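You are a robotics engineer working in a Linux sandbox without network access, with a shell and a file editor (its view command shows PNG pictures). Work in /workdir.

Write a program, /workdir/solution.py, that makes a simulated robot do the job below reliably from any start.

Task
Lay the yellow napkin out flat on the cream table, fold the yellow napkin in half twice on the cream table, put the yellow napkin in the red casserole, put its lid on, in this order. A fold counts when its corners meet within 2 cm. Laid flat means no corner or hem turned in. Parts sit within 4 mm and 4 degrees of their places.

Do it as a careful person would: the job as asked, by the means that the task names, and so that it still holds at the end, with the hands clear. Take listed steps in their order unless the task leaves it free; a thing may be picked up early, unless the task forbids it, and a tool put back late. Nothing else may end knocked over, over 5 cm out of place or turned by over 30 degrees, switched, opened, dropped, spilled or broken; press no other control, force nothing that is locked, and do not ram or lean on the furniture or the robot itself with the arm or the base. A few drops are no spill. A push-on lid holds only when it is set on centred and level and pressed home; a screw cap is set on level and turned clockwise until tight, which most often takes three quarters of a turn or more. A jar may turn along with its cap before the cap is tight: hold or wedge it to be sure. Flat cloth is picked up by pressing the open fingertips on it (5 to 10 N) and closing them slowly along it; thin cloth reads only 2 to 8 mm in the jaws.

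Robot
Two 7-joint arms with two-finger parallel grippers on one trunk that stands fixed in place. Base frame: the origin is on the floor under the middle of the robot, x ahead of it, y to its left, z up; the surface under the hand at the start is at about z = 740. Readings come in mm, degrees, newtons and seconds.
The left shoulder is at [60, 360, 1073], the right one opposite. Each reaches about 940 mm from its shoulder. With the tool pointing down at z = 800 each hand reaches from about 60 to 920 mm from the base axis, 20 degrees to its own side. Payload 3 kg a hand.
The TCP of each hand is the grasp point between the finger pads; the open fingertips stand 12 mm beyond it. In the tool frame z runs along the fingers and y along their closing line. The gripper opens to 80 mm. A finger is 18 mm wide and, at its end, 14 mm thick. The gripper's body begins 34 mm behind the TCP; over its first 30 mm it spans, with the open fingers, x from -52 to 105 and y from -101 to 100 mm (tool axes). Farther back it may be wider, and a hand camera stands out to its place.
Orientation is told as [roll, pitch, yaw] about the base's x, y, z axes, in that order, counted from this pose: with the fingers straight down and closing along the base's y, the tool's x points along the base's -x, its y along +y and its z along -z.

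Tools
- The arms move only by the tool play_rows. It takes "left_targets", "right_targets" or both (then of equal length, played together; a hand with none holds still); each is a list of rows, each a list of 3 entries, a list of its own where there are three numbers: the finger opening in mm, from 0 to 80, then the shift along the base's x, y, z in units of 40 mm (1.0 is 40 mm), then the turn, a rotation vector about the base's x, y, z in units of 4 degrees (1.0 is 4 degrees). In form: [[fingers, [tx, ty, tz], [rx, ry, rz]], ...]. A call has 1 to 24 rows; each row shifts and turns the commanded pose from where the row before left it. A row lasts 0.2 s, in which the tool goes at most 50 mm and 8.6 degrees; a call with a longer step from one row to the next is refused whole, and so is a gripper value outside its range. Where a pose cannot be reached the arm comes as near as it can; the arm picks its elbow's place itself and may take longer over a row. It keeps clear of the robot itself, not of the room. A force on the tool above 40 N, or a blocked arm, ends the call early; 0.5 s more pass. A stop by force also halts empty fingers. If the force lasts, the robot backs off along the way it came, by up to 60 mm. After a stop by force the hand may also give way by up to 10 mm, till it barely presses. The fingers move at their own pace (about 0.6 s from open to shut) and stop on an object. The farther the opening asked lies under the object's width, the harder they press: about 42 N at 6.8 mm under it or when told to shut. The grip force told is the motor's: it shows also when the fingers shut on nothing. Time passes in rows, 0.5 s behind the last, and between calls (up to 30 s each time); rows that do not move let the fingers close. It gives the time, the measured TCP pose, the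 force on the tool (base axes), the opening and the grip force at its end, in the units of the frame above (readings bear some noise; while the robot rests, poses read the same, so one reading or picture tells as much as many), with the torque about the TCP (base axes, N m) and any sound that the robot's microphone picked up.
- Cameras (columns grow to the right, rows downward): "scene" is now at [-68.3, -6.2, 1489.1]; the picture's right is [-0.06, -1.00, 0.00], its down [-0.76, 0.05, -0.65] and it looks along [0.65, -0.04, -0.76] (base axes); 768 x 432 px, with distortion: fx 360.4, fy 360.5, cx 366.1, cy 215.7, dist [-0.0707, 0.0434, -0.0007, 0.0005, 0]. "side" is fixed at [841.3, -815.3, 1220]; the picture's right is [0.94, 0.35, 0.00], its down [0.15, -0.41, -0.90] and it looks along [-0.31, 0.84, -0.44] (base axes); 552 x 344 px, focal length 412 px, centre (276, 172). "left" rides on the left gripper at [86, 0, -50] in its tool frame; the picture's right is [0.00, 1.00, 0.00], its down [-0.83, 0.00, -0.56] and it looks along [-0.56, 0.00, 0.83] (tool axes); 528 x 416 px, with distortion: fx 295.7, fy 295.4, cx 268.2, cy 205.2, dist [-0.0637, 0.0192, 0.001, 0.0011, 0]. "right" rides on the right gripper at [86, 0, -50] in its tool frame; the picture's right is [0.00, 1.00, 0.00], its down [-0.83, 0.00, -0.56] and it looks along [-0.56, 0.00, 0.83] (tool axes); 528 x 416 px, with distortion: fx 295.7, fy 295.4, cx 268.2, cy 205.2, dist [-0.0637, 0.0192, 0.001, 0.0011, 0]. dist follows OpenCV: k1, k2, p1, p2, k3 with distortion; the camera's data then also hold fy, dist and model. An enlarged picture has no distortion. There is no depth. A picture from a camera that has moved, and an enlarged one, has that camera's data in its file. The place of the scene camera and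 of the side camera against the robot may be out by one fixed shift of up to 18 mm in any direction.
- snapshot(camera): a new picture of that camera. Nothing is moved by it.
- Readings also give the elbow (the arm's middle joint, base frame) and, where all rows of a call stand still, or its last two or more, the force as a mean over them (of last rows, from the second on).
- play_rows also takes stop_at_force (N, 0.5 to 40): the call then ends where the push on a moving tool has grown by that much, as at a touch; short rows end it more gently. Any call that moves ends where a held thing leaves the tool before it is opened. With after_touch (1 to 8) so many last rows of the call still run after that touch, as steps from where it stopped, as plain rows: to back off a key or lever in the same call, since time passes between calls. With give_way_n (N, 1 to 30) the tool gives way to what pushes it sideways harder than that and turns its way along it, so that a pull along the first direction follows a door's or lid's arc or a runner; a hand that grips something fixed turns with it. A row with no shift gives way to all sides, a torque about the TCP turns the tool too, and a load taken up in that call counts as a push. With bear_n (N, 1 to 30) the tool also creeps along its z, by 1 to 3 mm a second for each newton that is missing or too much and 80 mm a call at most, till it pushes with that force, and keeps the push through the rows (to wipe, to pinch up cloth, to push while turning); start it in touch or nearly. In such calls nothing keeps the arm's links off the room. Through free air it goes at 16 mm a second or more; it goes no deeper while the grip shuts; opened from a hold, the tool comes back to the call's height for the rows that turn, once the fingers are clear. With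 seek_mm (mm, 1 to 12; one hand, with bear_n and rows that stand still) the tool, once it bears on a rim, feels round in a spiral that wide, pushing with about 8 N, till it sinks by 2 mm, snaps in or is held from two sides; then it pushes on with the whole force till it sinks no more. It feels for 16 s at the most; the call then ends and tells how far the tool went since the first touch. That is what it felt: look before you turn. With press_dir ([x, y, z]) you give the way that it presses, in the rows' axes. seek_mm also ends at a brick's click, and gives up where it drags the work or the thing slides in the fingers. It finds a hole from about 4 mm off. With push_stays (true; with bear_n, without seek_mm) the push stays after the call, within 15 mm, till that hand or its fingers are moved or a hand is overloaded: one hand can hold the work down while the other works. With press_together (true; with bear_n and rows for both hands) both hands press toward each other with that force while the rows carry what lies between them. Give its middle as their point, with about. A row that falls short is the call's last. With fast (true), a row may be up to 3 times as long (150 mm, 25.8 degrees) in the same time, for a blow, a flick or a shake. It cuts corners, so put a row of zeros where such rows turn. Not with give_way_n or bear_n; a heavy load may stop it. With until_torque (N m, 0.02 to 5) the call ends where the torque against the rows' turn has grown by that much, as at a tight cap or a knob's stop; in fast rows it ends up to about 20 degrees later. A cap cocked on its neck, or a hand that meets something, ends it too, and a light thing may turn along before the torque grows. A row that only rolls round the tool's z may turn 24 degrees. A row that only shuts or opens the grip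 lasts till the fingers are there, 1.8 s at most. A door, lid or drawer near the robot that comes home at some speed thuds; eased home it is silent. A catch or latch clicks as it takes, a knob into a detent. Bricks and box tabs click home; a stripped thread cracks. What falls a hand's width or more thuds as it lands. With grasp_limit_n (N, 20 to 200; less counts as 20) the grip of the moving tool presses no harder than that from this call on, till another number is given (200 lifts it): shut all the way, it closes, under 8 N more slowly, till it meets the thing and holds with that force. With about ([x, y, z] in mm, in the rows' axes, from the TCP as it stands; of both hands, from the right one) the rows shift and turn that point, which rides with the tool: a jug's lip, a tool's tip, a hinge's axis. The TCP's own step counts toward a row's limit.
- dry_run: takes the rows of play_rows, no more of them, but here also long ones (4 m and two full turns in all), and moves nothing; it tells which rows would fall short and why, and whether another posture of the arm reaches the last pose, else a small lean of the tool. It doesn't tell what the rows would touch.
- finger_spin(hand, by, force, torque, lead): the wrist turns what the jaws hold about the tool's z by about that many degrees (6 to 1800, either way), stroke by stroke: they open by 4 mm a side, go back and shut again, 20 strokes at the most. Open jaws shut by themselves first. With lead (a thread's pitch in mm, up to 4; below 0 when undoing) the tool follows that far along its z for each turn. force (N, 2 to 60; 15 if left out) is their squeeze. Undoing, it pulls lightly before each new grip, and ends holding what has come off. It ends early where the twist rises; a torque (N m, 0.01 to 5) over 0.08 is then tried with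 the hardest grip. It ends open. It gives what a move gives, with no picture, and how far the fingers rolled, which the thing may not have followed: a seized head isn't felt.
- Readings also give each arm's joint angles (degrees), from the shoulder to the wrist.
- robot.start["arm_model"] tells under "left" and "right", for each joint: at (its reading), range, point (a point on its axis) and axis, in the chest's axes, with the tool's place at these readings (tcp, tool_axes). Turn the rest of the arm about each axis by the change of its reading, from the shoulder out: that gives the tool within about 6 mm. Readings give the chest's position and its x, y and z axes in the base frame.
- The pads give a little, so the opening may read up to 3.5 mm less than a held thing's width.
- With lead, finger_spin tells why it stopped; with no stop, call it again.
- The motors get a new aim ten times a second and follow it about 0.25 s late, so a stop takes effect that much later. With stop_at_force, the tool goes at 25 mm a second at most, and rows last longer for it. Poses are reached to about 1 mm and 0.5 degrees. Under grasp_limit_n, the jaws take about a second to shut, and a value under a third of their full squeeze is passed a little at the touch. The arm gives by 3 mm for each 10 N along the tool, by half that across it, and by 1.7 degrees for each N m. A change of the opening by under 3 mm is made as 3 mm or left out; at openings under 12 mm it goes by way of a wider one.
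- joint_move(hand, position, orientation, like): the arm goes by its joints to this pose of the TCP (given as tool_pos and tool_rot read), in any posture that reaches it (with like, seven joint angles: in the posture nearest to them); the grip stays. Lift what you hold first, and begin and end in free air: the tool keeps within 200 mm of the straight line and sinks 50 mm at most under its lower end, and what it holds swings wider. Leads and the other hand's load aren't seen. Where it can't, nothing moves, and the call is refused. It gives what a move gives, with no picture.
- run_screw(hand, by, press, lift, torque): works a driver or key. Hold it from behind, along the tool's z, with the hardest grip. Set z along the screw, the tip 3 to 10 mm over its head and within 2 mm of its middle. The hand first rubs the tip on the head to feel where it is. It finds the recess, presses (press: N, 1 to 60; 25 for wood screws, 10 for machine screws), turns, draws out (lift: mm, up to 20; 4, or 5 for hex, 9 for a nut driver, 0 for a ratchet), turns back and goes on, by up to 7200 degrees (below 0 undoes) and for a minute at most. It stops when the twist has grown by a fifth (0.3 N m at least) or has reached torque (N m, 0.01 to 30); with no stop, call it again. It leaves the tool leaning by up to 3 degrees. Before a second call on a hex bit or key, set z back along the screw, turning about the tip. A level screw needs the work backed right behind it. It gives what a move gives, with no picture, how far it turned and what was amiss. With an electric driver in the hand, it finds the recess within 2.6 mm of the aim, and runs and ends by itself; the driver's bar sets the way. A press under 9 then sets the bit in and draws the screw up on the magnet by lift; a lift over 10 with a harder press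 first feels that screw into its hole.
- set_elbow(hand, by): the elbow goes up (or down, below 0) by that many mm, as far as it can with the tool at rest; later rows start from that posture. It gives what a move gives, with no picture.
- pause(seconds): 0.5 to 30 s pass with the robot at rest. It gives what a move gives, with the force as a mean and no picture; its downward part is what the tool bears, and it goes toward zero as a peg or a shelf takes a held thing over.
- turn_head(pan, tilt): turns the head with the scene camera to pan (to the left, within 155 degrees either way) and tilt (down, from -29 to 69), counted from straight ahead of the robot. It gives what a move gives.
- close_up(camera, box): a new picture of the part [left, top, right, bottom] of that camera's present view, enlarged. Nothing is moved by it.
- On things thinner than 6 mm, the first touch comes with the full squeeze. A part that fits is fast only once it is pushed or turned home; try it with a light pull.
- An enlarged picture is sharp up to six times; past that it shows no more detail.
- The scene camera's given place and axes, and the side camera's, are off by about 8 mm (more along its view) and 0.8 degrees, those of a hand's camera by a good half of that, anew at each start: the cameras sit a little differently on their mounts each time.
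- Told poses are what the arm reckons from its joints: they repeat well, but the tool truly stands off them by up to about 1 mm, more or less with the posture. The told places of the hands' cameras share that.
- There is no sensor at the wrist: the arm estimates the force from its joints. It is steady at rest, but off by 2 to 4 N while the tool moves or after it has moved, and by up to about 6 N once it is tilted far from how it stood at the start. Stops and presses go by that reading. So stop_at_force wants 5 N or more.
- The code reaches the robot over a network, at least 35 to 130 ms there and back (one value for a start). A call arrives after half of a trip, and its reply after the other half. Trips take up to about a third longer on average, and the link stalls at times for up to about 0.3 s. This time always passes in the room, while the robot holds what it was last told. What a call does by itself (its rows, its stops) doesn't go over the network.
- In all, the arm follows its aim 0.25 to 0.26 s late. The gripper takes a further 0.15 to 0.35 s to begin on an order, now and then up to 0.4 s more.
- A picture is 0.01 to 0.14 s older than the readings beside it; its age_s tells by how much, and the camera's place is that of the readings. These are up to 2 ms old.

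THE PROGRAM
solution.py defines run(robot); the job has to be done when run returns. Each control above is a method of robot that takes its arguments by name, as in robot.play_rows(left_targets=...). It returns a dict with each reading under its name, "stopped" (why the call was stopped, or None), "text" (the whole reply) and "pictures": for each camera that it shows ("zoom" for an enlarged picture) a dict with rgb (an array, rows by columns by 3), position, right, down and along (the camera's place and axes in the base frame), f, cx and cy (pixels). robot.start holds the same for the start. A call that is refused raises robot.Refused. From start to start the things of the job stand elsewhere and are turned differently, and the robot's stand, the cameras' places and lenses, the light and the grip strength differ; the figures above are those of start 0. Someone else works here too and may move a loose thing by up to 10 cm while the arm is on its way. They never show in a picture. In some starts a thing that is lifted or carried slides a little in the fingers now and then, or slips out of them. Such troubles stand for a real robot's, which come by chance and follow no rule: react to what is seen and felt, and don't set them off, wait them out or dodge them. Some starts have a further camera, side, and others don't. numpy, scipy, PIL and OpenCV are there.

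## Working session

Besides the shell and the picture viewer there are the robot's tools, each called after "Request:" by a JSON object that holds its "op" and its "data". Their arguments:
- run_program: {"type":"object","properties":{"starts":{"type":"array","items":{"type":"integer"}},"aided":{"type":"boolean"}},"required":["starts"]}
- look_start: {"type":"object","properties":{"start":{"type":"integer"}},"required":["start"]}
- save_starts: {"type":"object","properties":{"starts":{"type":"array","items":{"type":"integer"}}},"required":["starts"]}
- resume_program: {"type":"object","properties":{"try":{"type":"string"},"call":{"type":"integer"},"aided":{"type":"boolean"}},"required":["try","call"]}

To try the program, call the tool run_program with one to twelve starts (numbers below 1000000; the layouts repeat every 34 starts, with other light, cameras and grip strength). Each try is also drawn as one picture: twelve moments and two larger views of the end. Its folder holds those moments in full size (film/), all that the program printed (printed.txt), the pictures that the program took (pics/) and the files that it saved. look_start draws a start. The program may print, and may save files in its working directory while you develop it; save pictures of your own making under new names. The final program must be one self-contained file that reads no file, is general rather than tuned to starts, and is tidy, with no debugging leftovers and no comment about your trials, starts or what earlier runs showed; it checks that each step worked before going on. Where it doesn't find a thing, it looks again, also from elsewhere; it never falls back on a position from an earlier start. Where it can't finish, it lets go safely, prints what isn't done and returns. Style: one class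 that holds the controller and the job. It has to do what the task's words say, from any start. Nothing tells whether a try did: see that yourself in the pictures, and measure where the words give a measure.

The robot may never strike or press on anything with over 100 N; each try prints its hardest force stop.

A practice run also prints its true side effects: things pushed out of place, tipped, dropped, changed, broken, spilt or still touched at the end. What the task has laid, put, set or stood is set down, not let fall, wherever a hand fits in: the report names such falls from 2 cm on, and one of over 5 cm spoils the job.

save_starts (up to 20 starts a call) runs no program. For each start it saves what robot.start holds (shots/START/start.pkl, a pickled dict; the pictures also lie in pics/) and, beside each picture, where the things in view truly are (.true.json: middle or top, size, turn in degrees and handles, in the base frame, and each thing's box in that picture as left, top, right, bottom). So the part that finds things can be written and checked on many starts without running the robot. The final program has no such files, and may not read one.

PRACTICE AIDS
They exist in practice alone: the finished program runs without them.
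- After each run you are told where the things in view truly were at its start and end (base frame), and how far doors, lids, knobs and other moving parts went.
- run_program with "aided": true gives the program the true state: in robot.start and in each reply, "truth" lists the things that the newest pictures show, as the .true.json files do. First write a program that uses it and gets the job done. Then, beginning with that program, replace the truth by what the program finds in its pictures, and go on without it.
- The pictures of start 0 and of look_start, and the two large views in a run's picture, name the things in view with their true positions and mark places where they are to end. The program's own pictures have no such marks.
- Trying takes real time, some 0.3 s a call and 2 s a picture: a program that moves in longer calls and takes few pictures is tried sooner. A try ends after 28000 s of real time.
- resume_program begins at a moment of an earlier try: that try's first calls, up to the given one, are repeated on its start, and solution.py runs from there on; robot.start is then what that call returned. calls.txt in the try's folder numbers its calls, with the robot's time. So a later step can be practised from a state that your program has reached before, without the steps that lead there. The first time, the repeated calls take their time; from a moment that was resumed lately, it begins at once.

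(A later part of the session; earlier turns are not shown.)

View /workdir/view/m0.png

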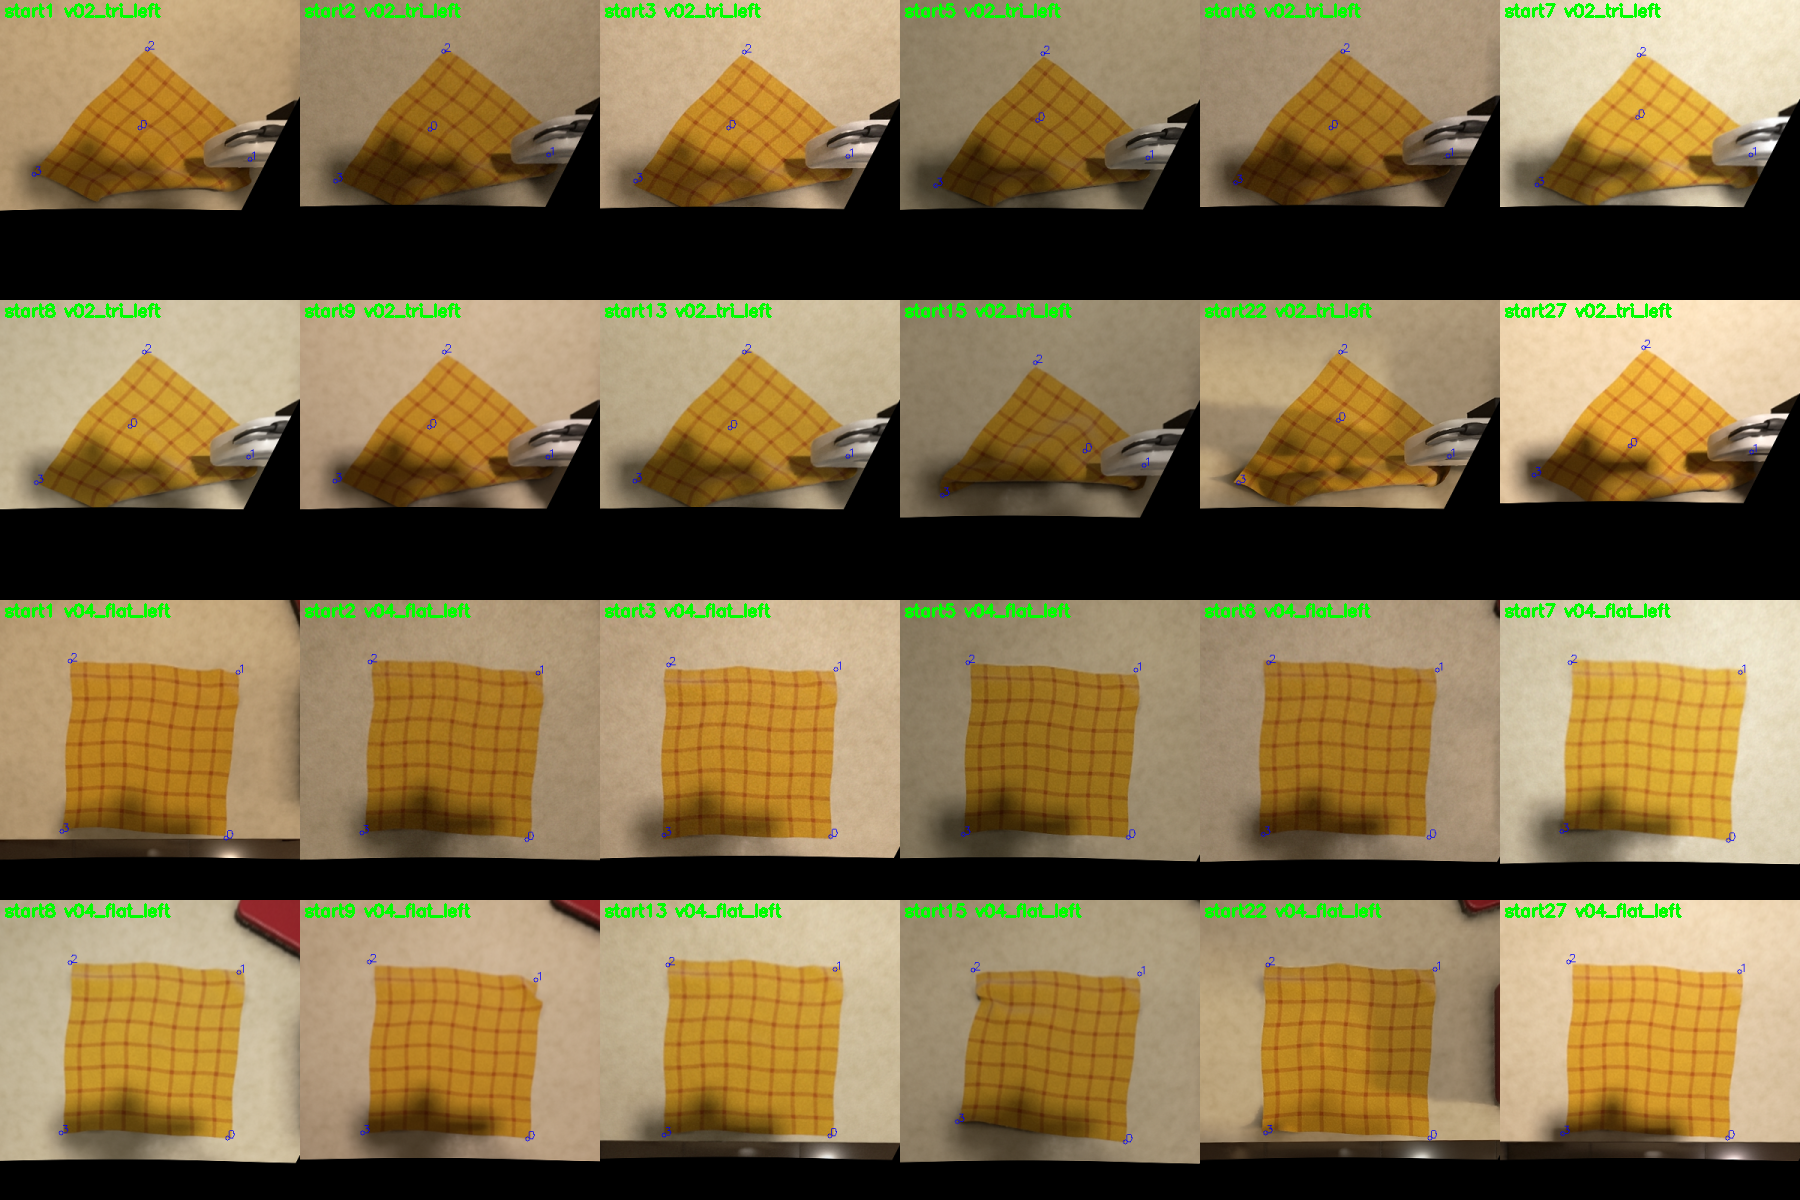

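```bash
cd /workdir; ls; ls exp tools; wc -l exp/lib.py; cat exp/lib.py
```

```text
exp
pics
runs
shots
solution.py
start0
tools
view
exp:
e1.py
e10.py
e11.py
e12.py
e13.py
e14.py
e15.py
e16.py
e17.py
e18.py
e19.py
e2.py
e20.py
e21.py
e22.py
e23.py
e24.py
e25.py
e26.py
e27.py
e28.py
e29.py
e3.py
e30.py
e31.py
e32.py
e33.py
e34.py
e4.py
e5.py
e6.py
e7.py
e8.py
e9.py
lib.py

tools:
cell.py
geo.py
kin.py
mk.sh
mont.py
orth.py
rep.sh
rv.sh
sum.sh
323 exp/lib.py
import numpy as np, cv2, pickle, time
from scipy.spatial.transform import Rotation as Rot, Slerp
np.set_printoptions(precision=1, suppress=True, linewidth=200)
def rpy(r,p,y): return Rot.from_euler('xyz',[r,p,y],degrees=True)
def yawr(y): return rpy(0,0,y)
class X:
    def __init__(s, robot):
        s.r=robot; s.st=robot.start; s.truth=robot.start.get('truth'); s.n=0
        s.grip={h:min(80,round(s.st[h+'_finger_gap'])) for h in ('left','right')}
        for h in s.grip:
            if s.st[h+'_grasp_force']>5: s.grip[h]=0
            if s.grip[h]>78: s.grip[h]=80
    def upd(s,o):
        if 'left_tool_pos' in o: s.st=o
        if o.get('truth'): s.truth=o['truth']
        return o
    def thing(s,name):
        t=s.truth['things'] if isinstance(s.truth,dict) else s.truth
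        for th in t:
            if th['name']==name: return th
    def pos(s,h): return np.array(s.st[h+'_tool_pos'],float)
    def rot(s,h): return rpy(*s.st[h+'_tool_rot'])
    def show(s,tag,h=None):
        for k in ([h] if h else ['left','right']):
            print(tag,k[0],round(s.st['t']),s.pos(k).round().astype(int).tolist(),'F',np.round(s.st[k+'_force']).astype(int).tolist(),'gap',s.st[k+'_finger_gap'],round(s.st[k+'_grasp_force']),(s.st['stopped'] or '')[:70])
    def path(s, step=40, turn=8, **kw):
        """kw left/right: list of (pos,rot,grip) waypoints"""
        W={h:kw.pop(h) for h in ('left','right') if h in kw}
        rows={h:[] for h in W}
        cur={h:(s.pos(h),s.rot(h)) for h in W}
        for i in range(len(next(iter(W.values())))):
            seg={}
            for h in W:
                p,R,g=(tuple(W[h][i])+(None,None))[:3]
                p=cur[h][0] if p is None else np.array(p,float); R=cur[h][1] if R is None else R
                if g is not None: s.grip[h]=g
                seg[h]=(p-cur[h][0],np.degrees((R*cur[h][1].inv()).as_rotvec()))
                cur[h]=(p,R)
            n=max(1,int(np.ceil(max(max(np.linalg.norm(d)/step,np.linalg.norm(w)/turn) for d,w in seg.values())-1e-6)))
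            for h,(d,w) in seg.items():
                rows[h]+=[[float(s.grip[h]),(d/n/40).tolist(),(w/n/4).tolist()]]*n
        N=len(next(iter(rows.values())))
        for a in range(0,N,24):
            o=s.upd(s.r.play_rows(**{h+'_targets':rows[h][a:a+24] for h in rows},**kw))
            if o['stopped']: print('STOP',round(o['t']),o['stopped'][:130]) if 'as was asked' not in o['stopped'] else 0; break
            extra=[l for l in o['text'].split('\n') if not l.startswith(('t:','left_','right_','chest','head','left joints','right joints','stops so far'))]
            if extra: print('NOTE',round(o['t']),extra[0].replace('out of reach, approached as far as the arm can','')[:120])
        return o
    def go(s,h,p=None,R=None,g=None,**kw): return s.path(**{h:[(p,R,g)]},**kw)
    def still(s,gr,**kw):
        for h in gr: s.grip[h]=gr[h][-1]
        return s.upd(s.r.play_rows(**{h+'_targets':[[float(g),[0,0,0],[0,0,0]] for g in gr[h]] for h in gr},**kw))
    def snap(s,cam,tag='',box=None):
        o=s.r.snapshot(camera=cam) if box is None else s.r.close_up(camera=cam,box=box)
        s.upd(o)
        p=list(o['pictures'].values())[0]
        s.n+=1
        cv2.imwrite(f'v{s.n:02d}_{tag}_{cam}.png',np.ascontiguousarray(p['rgb'][...,::-1]))
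        pickle.dump((p,s.truth),open(f'v{s.n:02d}_{tag}_{cam}.pkl','wb'))
        n=s.thing('yellow napkin') if s.truth else None
        if n: print('  snap',s.n,tag,cam,np.array(n['own_corners']).astype(int).tolist(),'top',n['top_z'],'open',n['lies_open'])
        return p
    def oc(s): return np.array(s.thing('yellow napkin')['own_corners'],float)
    def pinch(s,h,p,yaw,gap=40,f=7,R=None,zs=757,steps=None):
        R=yawr(yaw) if R is None else R
        s.path(**{h:[([p[0],p[1],max(800,min(s.pos(h)[2],850))],R,gap),([p[0],p[1],zs+12],R,gap)]})
        s.go(h,[p[0],p[1],zs],R)
        s.still({h:[gap]*3},bear_n=f); s.show('bear',h)
        s.still({h:steps or [gap*.66,gap*.33,0,0]},bear_n=f); s.show('closed',h)
    def look(s,h,c,tag,z=1020):
        s.path(**{h:[(s.pos(h)+[0,0,60],None,80),([c[0]-130,c[1],z],yawr(0),80)]})
        return s.snap(h,tag)
def unit(v):
    v=np.array([v[0],v[1],0.]); return v/np.linalg.norm(v)
def ang(v): return np.degrees(np.arctan2(v[1],v[0]))
def wrap(a,m=180,c=0): return (a-c+m/2)%m-m/2+c
def at(p,z): return np.array([p[0],p[1],z],float)
IDX= {(736, 67): 0, (775, 61): 1, (730, 27): 2, (771, -47): 3, (742, 46): 4, (789, -56): 5, (753, 4): 6, (786, -94): 7, (722, 110): 8, (769, 87): 9, (713, 100): 10, (733, 42): 11, (721, 108): 12, (763, -71): 13, (731, -25): 14, (795, 36): 15, (738, 91): 16, (733, 17): 17, (707, 17): 18, (795, 153): 19, (751, 80): 20, (719, 99): 21, (819, 113): 22, (707, 50): 23, (715, 78): 24, (765, 23): 25, (793, 101): 26, (784, -72): 27, (724, 94): 28, (738, -52): 29, (747, 3): 30, (755, 93): 31, (732, 89): 32, (738, 7): 33}
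def index(x):
    c=x.thing('red casserole lid')['centre']
    return IDX[min(IDX,key=lambda k:abs(k[0]-c[0])+abs(k[1]-c[1]))]
_log=open('log.txt','w')
_print=print
def print(*a): _print(*a,file=_log,flush=True)
def fwd(yaw,pitch=-80): return rpy(0,pitch,yaw)
SH={'left':np.array([60,360,1073.]),'right':np.array([60,-360,1073.])}
def wd(h,p,R):
    z=R.apply([0,0,-1]); v=SH[h]-(np.array(p,float)-207*z); a=v@z
    return np.hypot(np.linalg.norm(v-a*z)-88,a)
def lean(h,p,R,axis=None):
    o=unit(np.array(p,float)-SH[h]); ax=np.array([o[1],-o[0],0])
    if axis is not None: ax=axis*np.sign(axis@ax)
    for t in range(0,46):
        Q=Rot.from_rotvec(np.radians(t)*ax)*R
        if wd(h,p,Q)<700: break
    return Q
def W(h,p,R,g=None): return (p,lean(h,p,R),g)
def dirv(a): return np.array([np.cos(np.radians(a)),np.sin(np.radians(a)),0])
def spreadc(oc): return round(max(np.linalg.norm(a-b) for a in oc for b in oc))
def sides(oc):
    o=np.argsort(oc[:,0]); near=sorted(o[:2],key=lambda i:oc[i][1]); far=sorted(o[2:],key=lambda i:oc[i][1])
    return near,far
class Fail(Exception): pass
def pinch2(x,P,gap=52,f=7,tries=3,slow=0,both=True,z0=757,need=0.8):
    x.path(**{h:[(at(p,max(800,min(x.pos(h)[2],860))),R,gap),(at(p,z0+12),R,gap)] for h,(p,R) in P.items()})
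    for t in range(tries):
        x.path(**{h:[(at(p,z0),R,gap)] for h,(p,R) in P.items()})
        for H in ([list(P)] if both else [[h] for h in P]):
            x.still({h:[gap]*3 for h in H},bear_n=f)
            x.still({h:(list(range(gap-slow,11,-slow)) if slow else [])+[0,0] for h in H},bear_n=f)
            for h in H: x.show('closed',h)
        x.path(**{h:[(at(p,z0+11),R)] for h,(p,R) in P.items()},step=15)
        P={h:v for h,v in P.items() if x.st[h+'_finger_gap']<need}
        if not P: return True
        gap=min(80,gap+7); f+=2; slow=6
        x.path(**{h:[(at(p,775),R,gap),(None,R,gap)] for h,(p,R) in P.items()})
    raise Fail('pinch')
def over(x,c,tag,z=1060):
    x.path(left=[(x.pos('left')+[0,0,80],None),([max(c[0]-95,330),c[1],z],yawr(0),80)],right=[(x.pos('right')+[0,0,80],None),([450,c[1]-420,980],yawr(0),80)])
    x.snap('left',tag)
def unpinch(x,out,gaps,pull,f=5):
    x.path(**{h:[(at(x.pos(h),756),None)] for h in out})
    x.still({h:[0]*3 for h in out},bear_n=f); x.show('pressed')
    x.path(**{h:[(x.pos(h)+out[h]*gaps[h]/2*k/4,None,gaps[h]*k/4) for k in (1,2,3,4)]+[(x.pos(h)+out[h]*gaps[h]/2+pull[h],None)] for h in out},step=8,bear_n=f); x.show('opened')
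def pair(c,a,D,z,t=0):
    w=dirv(a); n=dirv(a-90)
    return {'right':(at(c-w*D/2,z),Rot.from_rotvec(n*np.radians(t))*yawr(a)),'left':(at(c+w*D/2,z),Rot.from_rotvec(-n*np.radians(t))*yawr(a-180))}
def carry(x,ps,step=25):
    x.path(**{h:[q[h] for q in ps] for h in ('left','right')},step=step)
def release(x,n):
    x.path(**{h:[(None,None,30),(None,None,30),(x.pos(h)+n*10+[0,0,30],None)] for h in ('left','right')})
def grab_tip(x,h):
    s=1 if h=='left' else -1; o='right' if h=='left' else 'left'
    x.upd(x.r.pause(seconds=1.0)); x.snap(h,'hang')
    oc=x.oc(); tip=oc[np.argmin(oc[:,2])]; L=np.linalg.norm(tip-x.pos(o)); print('L',round(L))
    R=fwd(-90*s); a=R.apply([0,0,-1]); g=tip+[0,0,22]+a*4
    x.path(**{h:[(g-a*80,R,80),(g,R,80)]},step=30)
    x.still({h:[0,0]}); x.show('grab',h)
    return L,g
def taut(x,d=40,f=6,back=2):
    w=x.pos('left')-x.pos('right'); w/=np.linalg.norm(w)
    x.go('left',x.pos('left')+w*d,step=5,stop_at_force=f)
    x.go('left',x.pos('left')-w*back); x.show('taut','left')
    return np.linalg.norm(x.pos('left')-x.pos('right'))

def laydown(x,x1,s,hang,Rr,Rl,y0,D,step=30):
    P=[(-hang-30,hang+40),(-hang+10,hang+8),(-hang+45,hang-22),(-35,42),(0,14)]
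    way=[(x1+s*a,752+b) for a,b in P]
    x.path(left=[([way[0][0],y0+D,way[0][1]],Rl)],right=[W('right',[way[0][0],y0,way[0][1]],Rr)],step=20)
    x.path(left=[([a,y0+D,b],Rl) for a,b in way[1:]],right=[W('right',[a,y0,b],Rr) for a,b in way[1:]],step=step)

def triangle(x,C):
    oc=x.oc(); d=unit(oc[3]-oc[1]); e=np.array([-d[1],d[0],0]); h='right'
    p=oc[1]+d*33+e*4
    pinch2(x,{h:(p,yawr(ang(d)-90))},gap=36,f=7)
    x.path(right=[(at(p,800),None),([520,-250,1150],None),([520,-60,1310],yawr(0))],
       left=[(None,None),([540,300,1050],yawr(-90)),([540,160,980],fwd(-90))],step=40)
    for t in range(3):
        L,g=grab_tip(x,'left')
        D=L-22; y0=max(C[1]+235,220); x0=C[0]-80
        P=[(x0+275,1060),(x0+265,1010),(x0+190,940),(x0+50,790),(x0,764)]
        x.path(left=[([500,g[1]+150,1030],fwd(-90,-45)),([480,D/2+40,1100],yawr(-90))]+[([a,y0+D,b],None) for a,b in P],
               right=[([500,-90,1220],None),([480,-D/2+40,1100],yawr(0))]+[W('right',[a,y0,b],yawr(0)) for a,b in P],step=35)
        x.still({'left':[36]*2})
        x.path(left=[(x.pos('left')+[0,0,100],None),([x0+20,y0+D/2+60,1000],yawr(0),80)])
        x.snap('left','tri')
        if x.oc()[:,0].max()>x0+150: return
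        x.path(right=[([400,y0-60,1150],None),([520,-60,1310],yawr(0))],left=[([500,y0+D/2+60,1050],yawr(-90)),([540,260,980],fwd(-90))]); x.go('left',[540,160,980])
def spread(x,C,pull=30):
    oc=x.oc(); i=0 if oc[0][0]>oc[2][0] else 2
    e=unit(oc[i]-oc[1]); n=np.array([e[1],-e[0],0])
    p=oc[i]-e*20-n*40
    pinch2(x,{'left':(p,yawr(ang(e)-180))},gap=54,f=6)
    y0=C[1]+240; x1=540; D=215; Rl=yawr(-90); Rr=yawr(45)
    x.path(left=[(at(p,850),None),([400,y0+D,1050],Rl)],right=[(x.pos('right')+[0,0,90],None),W('right',[400,y0,1050],Rr)],step=30)
    taut(x,50); D=x.pos('left')[1]-x.pos('right')[1]
    laydown(x,x1,1,245,Rr,Rl,y0,D)
    unpinch(x,{'left':dirv(0),'right':dirv(-45)},{'left':52,'right':36},{'left':np.array([pull,0,0]),'right':np.array([pull+8,-2,0])})
    over(x,[x1-70,y0+D/2],'flat')
def midfold(x,C,a2=30,inset=25):
    oc=x.oc(); near,far=sides(oc)
    A=(oc[near[0]]+oc[far[0]])/2; B=(oc[near[1]]+oc[far[1]])/2; a=ang(B-A); c=(A+B)/2; D=np.linalg.norm((B-A)[:2])-2*inset
    pinch2(x,pair(c,a,D,0),gap=54,f=6)
    c2=np.array([470,C[1]+295,0]); n=dirv(a2+90); e=c2+n*60
    carry(x,[pair(c,a,D,850),pair(c,a,D,935),pair(e-n*155,a2,D,935)]); x.upd(x.r.pause(seconds=1)); x.snap('scene','hangf1',box=[150,120,390,320])
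    carry(x,[pair(e-n*125,a2,D,897),pair(e-n*25,a2,D,787),pair(e,a2,D,762)])
    release(x,n); over(x,c2,'fold1'); oc=x.oc(); print('gaps along,across',[(round((oc[i]-oc[j])@dirv(a2)),round((oc[i]-oc[j])@n)) for i,j in zip(near,far)])
    return near,far,n
def fold2(x,C,near,far,n,tilt=12,D=104,gap=76,f=7):
    oc=x.oc(); A=(oc[near[0]]+oc[far[0]])/2; B=(oc[near[1]]+oc[far[1]])/2; a=ang(B-A)+90; n=dirv(a)
    inner=max((oc[near].mean(0)-(A+B)/2)@n,(oc[far].mean(0)-(A+B)/2)@n)
    c=(A+B)/2+n*(inner+20+D/2)
    x.path(**{h:[(p,R,gap)] for h,(p,R) in pair(c,a,D+70,880,tilt).items()})
    carry(x,[pair(c,a,D,800,tilt)])
    pinch2(x,pair(c,a,D,0,tilt),gap=gap,f=f,slow=6,z0=760)
    c3=np.array([490,C[1]+280,0]); n=dirv(0); e=c3+n*45
    carry(x,[pair(c,a,D,850,tilt),pair(c,a,D,935,tilt),pair(e-n*145,90,D,930,tilt)]); x.upd(x.r.pause(seconds=1)); x.show('hang'); x.snap('scene','hangf2',box=[150,120,390,320])
    carry(x,[pair(e-n*115,90,D,885,tilt),pair(e-n*25,90,D,789,tilt),pair(e,90,D,765,tilt)])
    release(x,n); carry(x,[pair(e+n*10,90,D+100,850,tilt)]); over(x,c3,'fold2',1000); print('spread',spreadc(x.oc()))
    return c3
def stow(x,C,c3,tilt=12,D=104,gap=60):
    n=dirv(0); edge=x.oc()[:,0].mean()+143; pin=np.array([edge-42,c3[1],0]); c=pin+n*gap/2
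    x.path(**{h:[(p,R,gap)] for h,(p,R) in pair(c,90,D+70,880,tilt).items()})
    carry(x,[pair(c,90,D,800,tilt),pair(c,90,D,762,tilt)])
    x.still({'left':[gap]*3,'right':[gap]*3},bear_n=5); x.show('bear')
    G=list(range(gap-6,11,-6))+[0,0]
    x.path(**{h:[(x.pos(h)-n*(gap-g)/2,None,g) for g in G] for h in ('left','right')},bear_n=5); x.show('closed')
    e=C+n*28
    carry(x,[pair(pin,90,D,800,tilt),pair(pin-n*60,90,D,880,tilt),pair(pin-n*60,90,D,970,tilt),pair(e-n*100,90,D,970,tilt)]); x.upd(x.r.pause(seconds=1)); x.show('hang'); x.snap('scene','hangc',box=[250,120,490,320])
    carry(x,[pair(e-n*100,90,D,895,tilt),pair(e-n*85,90,D,872,tilt),pair(e-n*15,90,D,803,tilt),pair(e,90,D,794,tilt)]); x.show('down')
    x.path(**{h:[(None,None,26),(None,None,26),(x.pos(h)+n*35+[0,0,5],None),(x.pos(h)+n*35+[0,0,70],None)] for h in ('left','right')},step=15)
    carry(x,[pair(e,90,D+150,900,tilt)]); over(x,C,'in',1000); print('spread',spreadc(x.oc()))
def frame(x):
    oc=x.oc(); best=min(([(0,1),(3,2)],[(0,3),(1,2)]),key=lambda q:sum(np.linalg.norm(oc[i]-oc[j]) for i,j in q))
    A,B=sorted([(oc[i]+oc[j])/2 for i,j in best],key=lambda p:p[0]); a=ang(B-A)+90; n=dirv(a); m=(A+B)/2
    inner=max(((oc[best[0][k]]+oc[best[1][k]])/2-m)@n for k in (0,1))
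    return at(m+n*inner,0),a
def rel(x,m,a,tag,cam='left',pic=True):
    import io
    global _log
    keep=_log; _log=io.StringIO(); x.snap(cam,tag); _log=keep
    M=np.array([dirv(a-90),dirv(a),[0,0,1]]); print(tag,((x.oc()-at(m,741))@M.T).round().astype(int).tolist(),'top',x.thing('yellow napkin')['top_z'],'gap',x.st['left_finger_gap'],x.st['right_finger_gap'],'N',round(x.st['left_grasp_force']),round(x.st['right_grasp_force']),'z',x.pos('left')[2],x.pos('right')[2])
def scoop(az,tilt,side):
    return Rot.from_rotvec(np.radians(tilt)*dirv(az-90))*yawr(az+side*90)
def slide(x,p,yaw,way,f=5.5,gap=80,step=20):
    h='left'; x.path(left=[(at(p,max(800,min(x.pos(h)[2],900))),yawr(yaw),gap),(at(p,770),None),(at(p,758),None)])
    x.still({h:[gap]*3},bear_n=f); z=x.pos(h)[2]
    for q,y in way:
        x.path(left=[(at(q,x.pos(h)[2]),yawr(y))],step=step,turn=4,bear_n=f); x.show('slid',h)
    x.go(h,at(x.pos(h),800))
def top(x,c,tag,z=1000,yaw=0):
    x.path(left=[(x.pos('left')+[0,0,40],None),(at(c,z)-dirv(yaw)*(z-740)*.3,yawr(yaw),80)]); return x.snap('left',tag)
def take(x,xe,y,tilt,side=-1,gap=56,tag=None):
    R=scoop(0,tilt,side); z=R.apply([0,0,-1]); u=np.array([-z[2],0,z[0]])
    tcp=lambda tip,g: np.array(tip)-z*12+u*g/2
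    lo=[xe-9,y,712]; hi=[xe-9,y,742]
    x.path(left=[([xe+90,y,900],yawr(side*90),gap),(tcp([xe-40,y,790],gap),R),(tcp([xe-55,y,712],gap),R),(tcp(lo,gap),R)],step=30)
    if tag: tag('in')
    x.path(left=[(tcp(hi,gap),R)],step=8)
    if tag: tag('up')
    x.path(left=[(tcp(hi,g),R,g) for g in list(range(gap-8,12,-8))+[0,0,0]],step=30)
    if tag: tag('shut')
def stow2(x,C,v=55,over_=33,Y=680):
    xe=C[0]-160; oc=x.oc(); Q=oc.mean(0); c=Q+[-62,62,0]; O=np.array([xe,Y,0])
    slide(x,c,0,[([xe+150,Y,0],-45),([xe+110,Y,0],-90),([xe-over_+62,Y,0],-90)],gap=50)
    top(x,[xe+60,Y],'sq',900,yaw=-45); rel(x,O,90,'e_'); Q=x.oc().mean(0)
    take(x,xe,Q[1]+v,75,tag=lambda t: rel(x,O,90,t) if t=='shut' else 0); g=x.pos('left')
    x.path(left=[(g+[30,0,60],scoop(0,55,-1)),([xe+110,g[1],900],scoop(0,15,-1)),([470,500,980],yawr(-90)),([C[0]-70,C[1]-8,980],None)],step=25)
    x.upd(x.r.pause(seconds=1)); rel(x,C,90,'hang'); y=C[1]-66+v
    x.path(left=[([C[0]-72,y,885],None),([C[0]-66,y,868],None),([C[0]-35,y,842],None),([C[0]+5,y,802],None),([C[0]+28,y,785],None)],step=15); rel(x,C,90,'down')
    x.path(left=[(None,None,16),(None,None,16),([C[0]+62,y,785],None),([C[0]+62,y,850],None)],step=12)
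    top(x,C,'in',960); rel(x,C,90,'end'); print('spread',spreadc(x.oc()))
def pairt(c,D,z,t,a=90):
    """hands along a, wrists leaning forward by t"""
    w=dirv(a); T=Rot.from_rotvec(w*np.radians(t))
    return {'right':(at(c-w*D/2,z),T*yawr(a)),'left':(at(c+w*D/2,z),T*yawr(a-180))}
def dry(x,ps):
    rows={}
    for h in ps[0]:
        p,R=x.pos(h),x.rot(h); rows[h+'_targets']=[]
        for q in ps:
            rows[h+'_targets'].append([float(x.grip[h]),((q[h][0]-p)/40).tolist(),(np.degrees((q[h][1]*R.inv()).as_rotvec())/4).tolist()]); p,R=q[h][:2]
    try: return x.r.dry_run(**rows)['text']
    except Exception as e: return str(e)

def tiltr(t): return Rot.from_rotvec(np.radians([0,t,0]))
def jq(x,tag): print('Q',tag,np.round(x.st['left_joint angles']).astype(int).tolist(),np.round(x.st['right_joint angles']).astype(int).tolist())
def spread2(x,C,xend=15):
    xe=C[0]-160; oc=x.oc(); i=0 if oc[0][0]>oc[2][0] else 2
    e=unit(oc[i]-oc[1]); n=np.array([e[1],-e[0],0])
    p=oc[i]-e*20-n*30
    pinch2(x,{'left':(p,yawr(ang(e)-180))},gap=44,f=6)
    y0=max(275,C[1]+230); D=215; Rl=yawr(-90); Rr=yawr(45)
    x.path(left=[(at(p,850),None),([450,y0+D,1050],Rl)],right=[(x.pos('right')+[0,0,90],None),W('right',[450,y0,1050],Rr)],step=30)
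    taut(x,50); D=x.pos('left')[1]-x.pos('right')[1]
    x1=525; tl=-25; pull=25; E=xe-x1; x.snap('left','hang2'); oc=x.oc(); print('flap',(oc[i]-x.pos('left')).round(),'low',np.sort(oc[:,2])[:2],'D',round(D))
    P=lambda X,z,t:{'left':([x1+X,y0+D,z],tiltr(t)*Rl),'right':W('right',[x1+X,y0,z],tiltr(max(t,0)*.6)*Rr)}
    carry(x,[P(E-35,1050,45)]); x.upd(x.r.pause(seconds=0.5))
    carry(x,[P(E-35,900,45),P(E+40,890,35),P(-40,805,0),P(-15,785,tl),P(0,775,tl)])
    carry(x,[P(0,764,tl),P(4,759,0)],step=10)
    unpinch(x,{'left':dirv(0),'right':dirv(-45)},{'left':44,'right':36},{'left':np.array([pull,0,0]),'right':np.array([pull,-4,0])},f=4)
    x.path(left=[(x.pos('left')+[0,0,80],None),([370,y0+150,1060],yawr(0),80)],right=[(x.pos('right')+[0,0,80],None),([450,y0-280,1000],yawr(0),80)])
    x.snap('left','flat'); jq(x,'flat')
def fold1(x,C,inset=25,gap=56):
    xe=C[0]-160; oc=x.oc(); near,far=sides(oc); y=max(275,C[1]+225)+120
    A=(oc[near[0]]+oc[far[0]])/2; B=(oc[near[1]]+oc[far[1]])/2; a=ang(B-A); c=(A+B)/2; D=np.linalg.norm((B-A)[:2])-2*inset
    carry(x,[pair(c,a,D+60,900)],step=40)
    pinch2(x,pair(c,a,D,0),gap=gap,f=6)
    P=lambda X,z,t: pairt(np.array([X,y,0]),D,z,t)
    carry(x,[pair(c,a,D,850),P(xe+150,935,10)]); D0=D; D=taut(x,25,5,3); print('taut',round(D-D0))
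    carry(x,[P(xe-15,935,45),P(xe-15,830,45),P(xe+50,815,40),P(xe+130,785,25),P(xe+190,764,15)]); jq(x,'fold1')
    x.path(**{h:[(None,None,24),(None,None,24),(x.pos(h)+[22,0,12],None),(x.pos(h)+[22,0,60],None)] for h in ('left','right')},step=15)
    x.path(left=[(x.pos('left')+[0,0,60],None),([xe+90,y+50,1020],yawr(0),80)],right=[(x.pos('right')+[0,-30,60],None),([450,-250,1000],yawr(0),80)])
    x.snap('left','fold1'); oc=x.oc(); print('FOLD1',[(oc[i]-oc[j]).round().tolist() for i,j in zip(near,far)])
def fold2e(x,C,v=62,over_=33,tilt=75,t2=30,zr=762):
    xe=C[0]-160; Y=680; oc=x.oc(); o=np.argsort(oc[:,1]); A=oc[o[:2]].mean(0); B=oc[o[2:]].mean(0); a=ang(B-A); m=(A+B)/2+dirv(a-90)*68+dirv(a)*20
    slide(x,m,a-90,[([xe+230,Y-90,0],55),([xe+170,Y,0],90),([xe-over_+125,Y,0],90)])
    top(x,[xe+120,Y],'strip',yaw=45); O=np.array([xe,Y-60,0]); jq(x,'strip')
    oc=x.oc(); near=np.argsort(oc[:,0])[:2]; far=np.argsort(oc[:,0])[2:]; B=oc[near].mean(0)
    F=oc[far].mean(0); a=ang(F-B); ov=xe+288-F[0]; print('strip angle',round(a,1),'over',round(ov))
    if abs(a)>3 or abs(ov-over_)>4:
        m=F-dirv(a)*144+dirv(a+90)*68; slide(x,m,a+90,[([xe-over_+144,Y,0],90)])
        top(x,[xe+120,Y],'e_',yaw=45); oc=x.oc(); B=oc[near].mean(0); F=oc[far].mean(0); print('strip angle',round(ang(F-B),1),'over',round(xe+288-F[0]))
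    take(x,xe,B[1]+v,tilt,side=1,tag=lambda t: rel(x,O,90,'e_') if t=='shut' else 0); g=x.pos('left'); jq(x,'take')
    x0=xe-5; x1=F[0]-(over_-5)-8; xf=(x0+x1)/2; L=(x1-x0)/2
    way=[]
    for k in range(1,9):
        t=np.pi*k/8; R=scoop(0,tilt-(tilt+t2)*k/8,1)
        way.append((np.array([xf-L*np.cos(t),g[1]+(F[1]-B[1])*k/8,742+(zr-742)*k/8+L*.8*np.sin(t)])-12*R.apply([0,0,-1]),R))
    x.path(left=way,step=20); jq(x,'flip')
    x.path(left=[(None,None,16),(None,None,16),(x.pos('left')+[40,0,5],None),(x.pos('left')+[45,0,60],None)],step=12)
    top(x,[xf+70,Y],'fold2',900,yaw=45); rel(x,O,90,'e_'); print('FOLD2',spreadc(x.oc()))
def stow3(x,C,v=55,over_=33,Y=680):
    xe=C[0]-160; oc=x.oc(); Q=oc.mean(0); c=Q+[-62,62,0]; O=np.array([xe,Y,0])
    slide(x,c,90,[([xe+150,Y,0],45),([xe+110,Y,0],0),([xe-over_+62,Y,0],0)],gap=50)
    top(x,[xe+90,Y],'sq',900,yaw=45); rel(x,O,90,'e_'); Q=x.oc().mean(0)
    take(x,xe,Q[1]+v,75,side=1,tag=lambda t: rel(x,O,90,'e_') if t=='shut' else 0); g=x.pos('left')
    X=C[0]+66-v; print('gap',x.st['left_finger_gap'])
    x.path(left=[(g+[30,0,60],scoop(0,55,1)),([xe+110,g[1],900],scoop(0,15,1)),([470,500,980],yawr(45)),([X,C[1]+72,980],yawr(0))],step=25)
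    x.upd(x.r.pause(seconds=1)); rel(x,C,90,'e_'); jq(x,'hang')
    x.path(left=[([X,C[1]+a,z],None) for a,z in ((72,885),(66,868),(35,842),(-5,802),(-28,785))],step=15); rel(x,C,90,'e_')
    x.path(left=[(None,None,16),(None,None,16),([X,C[1]-62,785],None),([X,C[1]-62,850],None)],step=12)
    top(x,C,'in',960); rel(x,C,90,'e_'); print('spread',spreadc(x.oc()))
```

```bash
cd /workdir; cat exp/e31.py; echo ------; cat exp/e34.py; echo -----; cat tools/mk.sh tools/sum.sh tools/geo.py tools/mont.py tools/orth.py
```

```text
def run(robot):
    x=X(robot); C=np.array(x.thing('red casserole')['centre'])
    try:
        triangle(x,C); spread2(x,C); fold1(x,C); fold2e(x,C); stow3(x,C)
    except Exception as e: print('EXC',repr(e))
------
def run(robot):
    x=X(robot); C=np.array(x.thing('red casserole')['centre'])
    try:
        triangle(x,C); spread2(x,C)
    except Exception as e: print('EXC',repr(e))
-----
#!/bin/bash
cd /workdir; (cat exp/lib.py; echo "PAR=$2"; cat exp/$1.py) > solution.py
#!/bin/bash
R=$1; PAT=$2; shift 2
for d in $(ls -d runs/${R}_* | sort -V); do echo == ${d#*_}; grep -E "$PAT" $d/log.txt | cut -c1-150 | head -14; done
N=$(ls -d runs/${R}_* | wc -l)
[ -n "$1" ] && python3 tools/orth.py view/m0.png $N $(for t in "$@"; do for d in $(ls -d runs/${R}_start* | sort -V); do ls $d/*_${t}_left.pkl; done; done 2>/dev/null)
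import numpy as np, cv2
def project(p, X):
    X=np.asarray(X,float); d=X-np.asarray(p['position'])
    z=d@np.asarray(p['along']); x=d@np.asarray(p['right'])/z; y=d@np.asarray(p['down'])/z
    if p.get('dist') is not None:
        k1,k2,p1,p2,k3=p['dist']; r2=x*x+y*y; r=1+k1*r2+k2*r2**2+k3*r2**3
        x,y=x*r+2*p1*x*y+p2*(r2+2*x*x), y*r+p1*(r2+2*y*y)+2*p2*x*y
    return np.stack([p['cx']+p['f']*x,p['cy']+p.get('fy',p['f'])*y],-1)
def ortho(p,c,half=250,res=1.0,z=742):
    n=int(2*half/res)
    g=(np.arange(n)-n/2)*res
    X=np.zeros((n,n,3)); X[...,0]=c[0]-g[:,None]; X[...,1]=c[1]-g[None,:]; X[...,2]=z
    uv=project(p,X).astype(np.float32)
    return cv2.remap(np.ascontiguousarray(p['rgb'][...,::-1]),uv[...,0],uv[...,1],cv2.INTER_CUBIC)
import sys, cv2, numpy as np
def mont(ims, cols, w=None, labels=None):
    if w is None: w=ims[0].shape[1]
    out=[]
    for i,im in enumerate(ims):
        h=int(round(im.shape[0]*w/im.shape[1]))
        im=cv2.resize(im,(w,h),interpolation=cv2.INTER_AREA).copy()
        if labels: cv2.putText(im,str(labels[i]),(4,16),0,0.55,(0,255,0),2)
        out.append(im)
    H=max(o.shape[0] for o in out)
    out=[np.vstack([o,np.zeros((H-o.shape[0],w,3),np.uint8)]) for o in out]
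    while len(out)%cols: out.append(np.zeros((H,w,3),np.uint8))
    return np.vstack([np.hstack(out[i:i+cols]) for i in range(0,len(out),cols)])
if __name__=='__main__':
    o,cols,w=sys.argv[1],int(sys.argv[2]),int(sys.argv[3])
    fs=sys.argv[4:]
    cv2.imwrite(o,mont([cv2.imread(f) for f in fs],cols,w,[f.split('/')[-1][:-4] for f in fs]))
import sys,pickle; sys.path.insert(0,'/workdir/tools')
from mont import *; from geo import *
def view(f,half=260,res=1.3):
    p,t=pickle.load(open(f,'rb'))
    t=t['things'] if isinstance(t,dict) else t
    n=[th for th in t if 'napkin' in th['name']][0]
    c=np.array(n['centre']); im=ortho(p,c,half,res)
    for i,q in enumerate(n['own_corners']):
        u=(int((half-(q[1]-c[1]))/res),int((half-(q[0]-c[0]))/res)); cv2.circle(im,u,3,(255,0,0),1); cv2.putText(im,str(i),u,0,0.5,(255,0,0),1)
    return im
if __name__=='__main__':
    fs=sys.argv[3:]
    cv2.imwrite(sys.argv[1],mont([view(f) for f in fs],int(sys.argv[2]),min(400,1800//int(sys.argv[2])),[f.split('/')[-2][4:]+' '+f.split('/')[-1][:-4] for f in fs]))
```

```bash
cd /workdir; cat shots/0/pics/*scene.true.json | head -c 3000; echo; ls shots/0 shots/0/pics; python3 tools/mont.py view/m0.png 2 768 start0/pics/000_scene.png start0/pics/000_side.png start0/pics/000_left.png start0/pics/000_right.png
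```

```text
{"time_s": 0.0, "things": [{"name": "yellow napkin", "centre": [601.0, -295.0, 746.0], "corners": [[483.0, -242.0, 745.0], [427.0, -397.0, 742.0], [759.0, -310.0, 750.0], [794.0, -228.0, 749.0]], "top_z": 768.0, "own_corners": [[530.0, -298.0, 741.0], [427.0, -397.0, 742.0], [607.0, -229.0, 748.0], [794.0, -228.0, 749.0]], "lies_open": 0.53, "box": [416, 159, 503, 253]}, {"name": "cream table", "top": [647.0, 345.0, 740.0], "size": [1560.0, 785.0], "yaw": -90.0}, {"name": "hot box", "top": [415.0, -20.0, 748.0], "size": [202.0, 202.0], "yaw": -90.0}, {"name": "red casserole lid", "centre": [736.0, 67.0, 763.0], "size": [222.0, 222.0, 46.0], "yaw": 24.0, "tilt": 0, "foot_top_z": [740.0, 786.0], "box": [276, 144, 370, 211]}, {"name": "red casserole", "centre": [415.0, -20.0, 775.0], "size": [222.0, 248.0, 70.0], "yaw": -90.0, "tilt": 0, "foot_top_z": [740.0, 810.0], "box": [306, 212, 409, 307]}]}
shots/0:
pics
start.pkl

shots/0/pics:
000_left.json
000_left.png
000_left.true.json
000_right.json
000_right.png
000_right.true.json
000_scene.json
000_scene.png
000_scene.true.json
000_side.json
000_side.png
000_side.true.json
```

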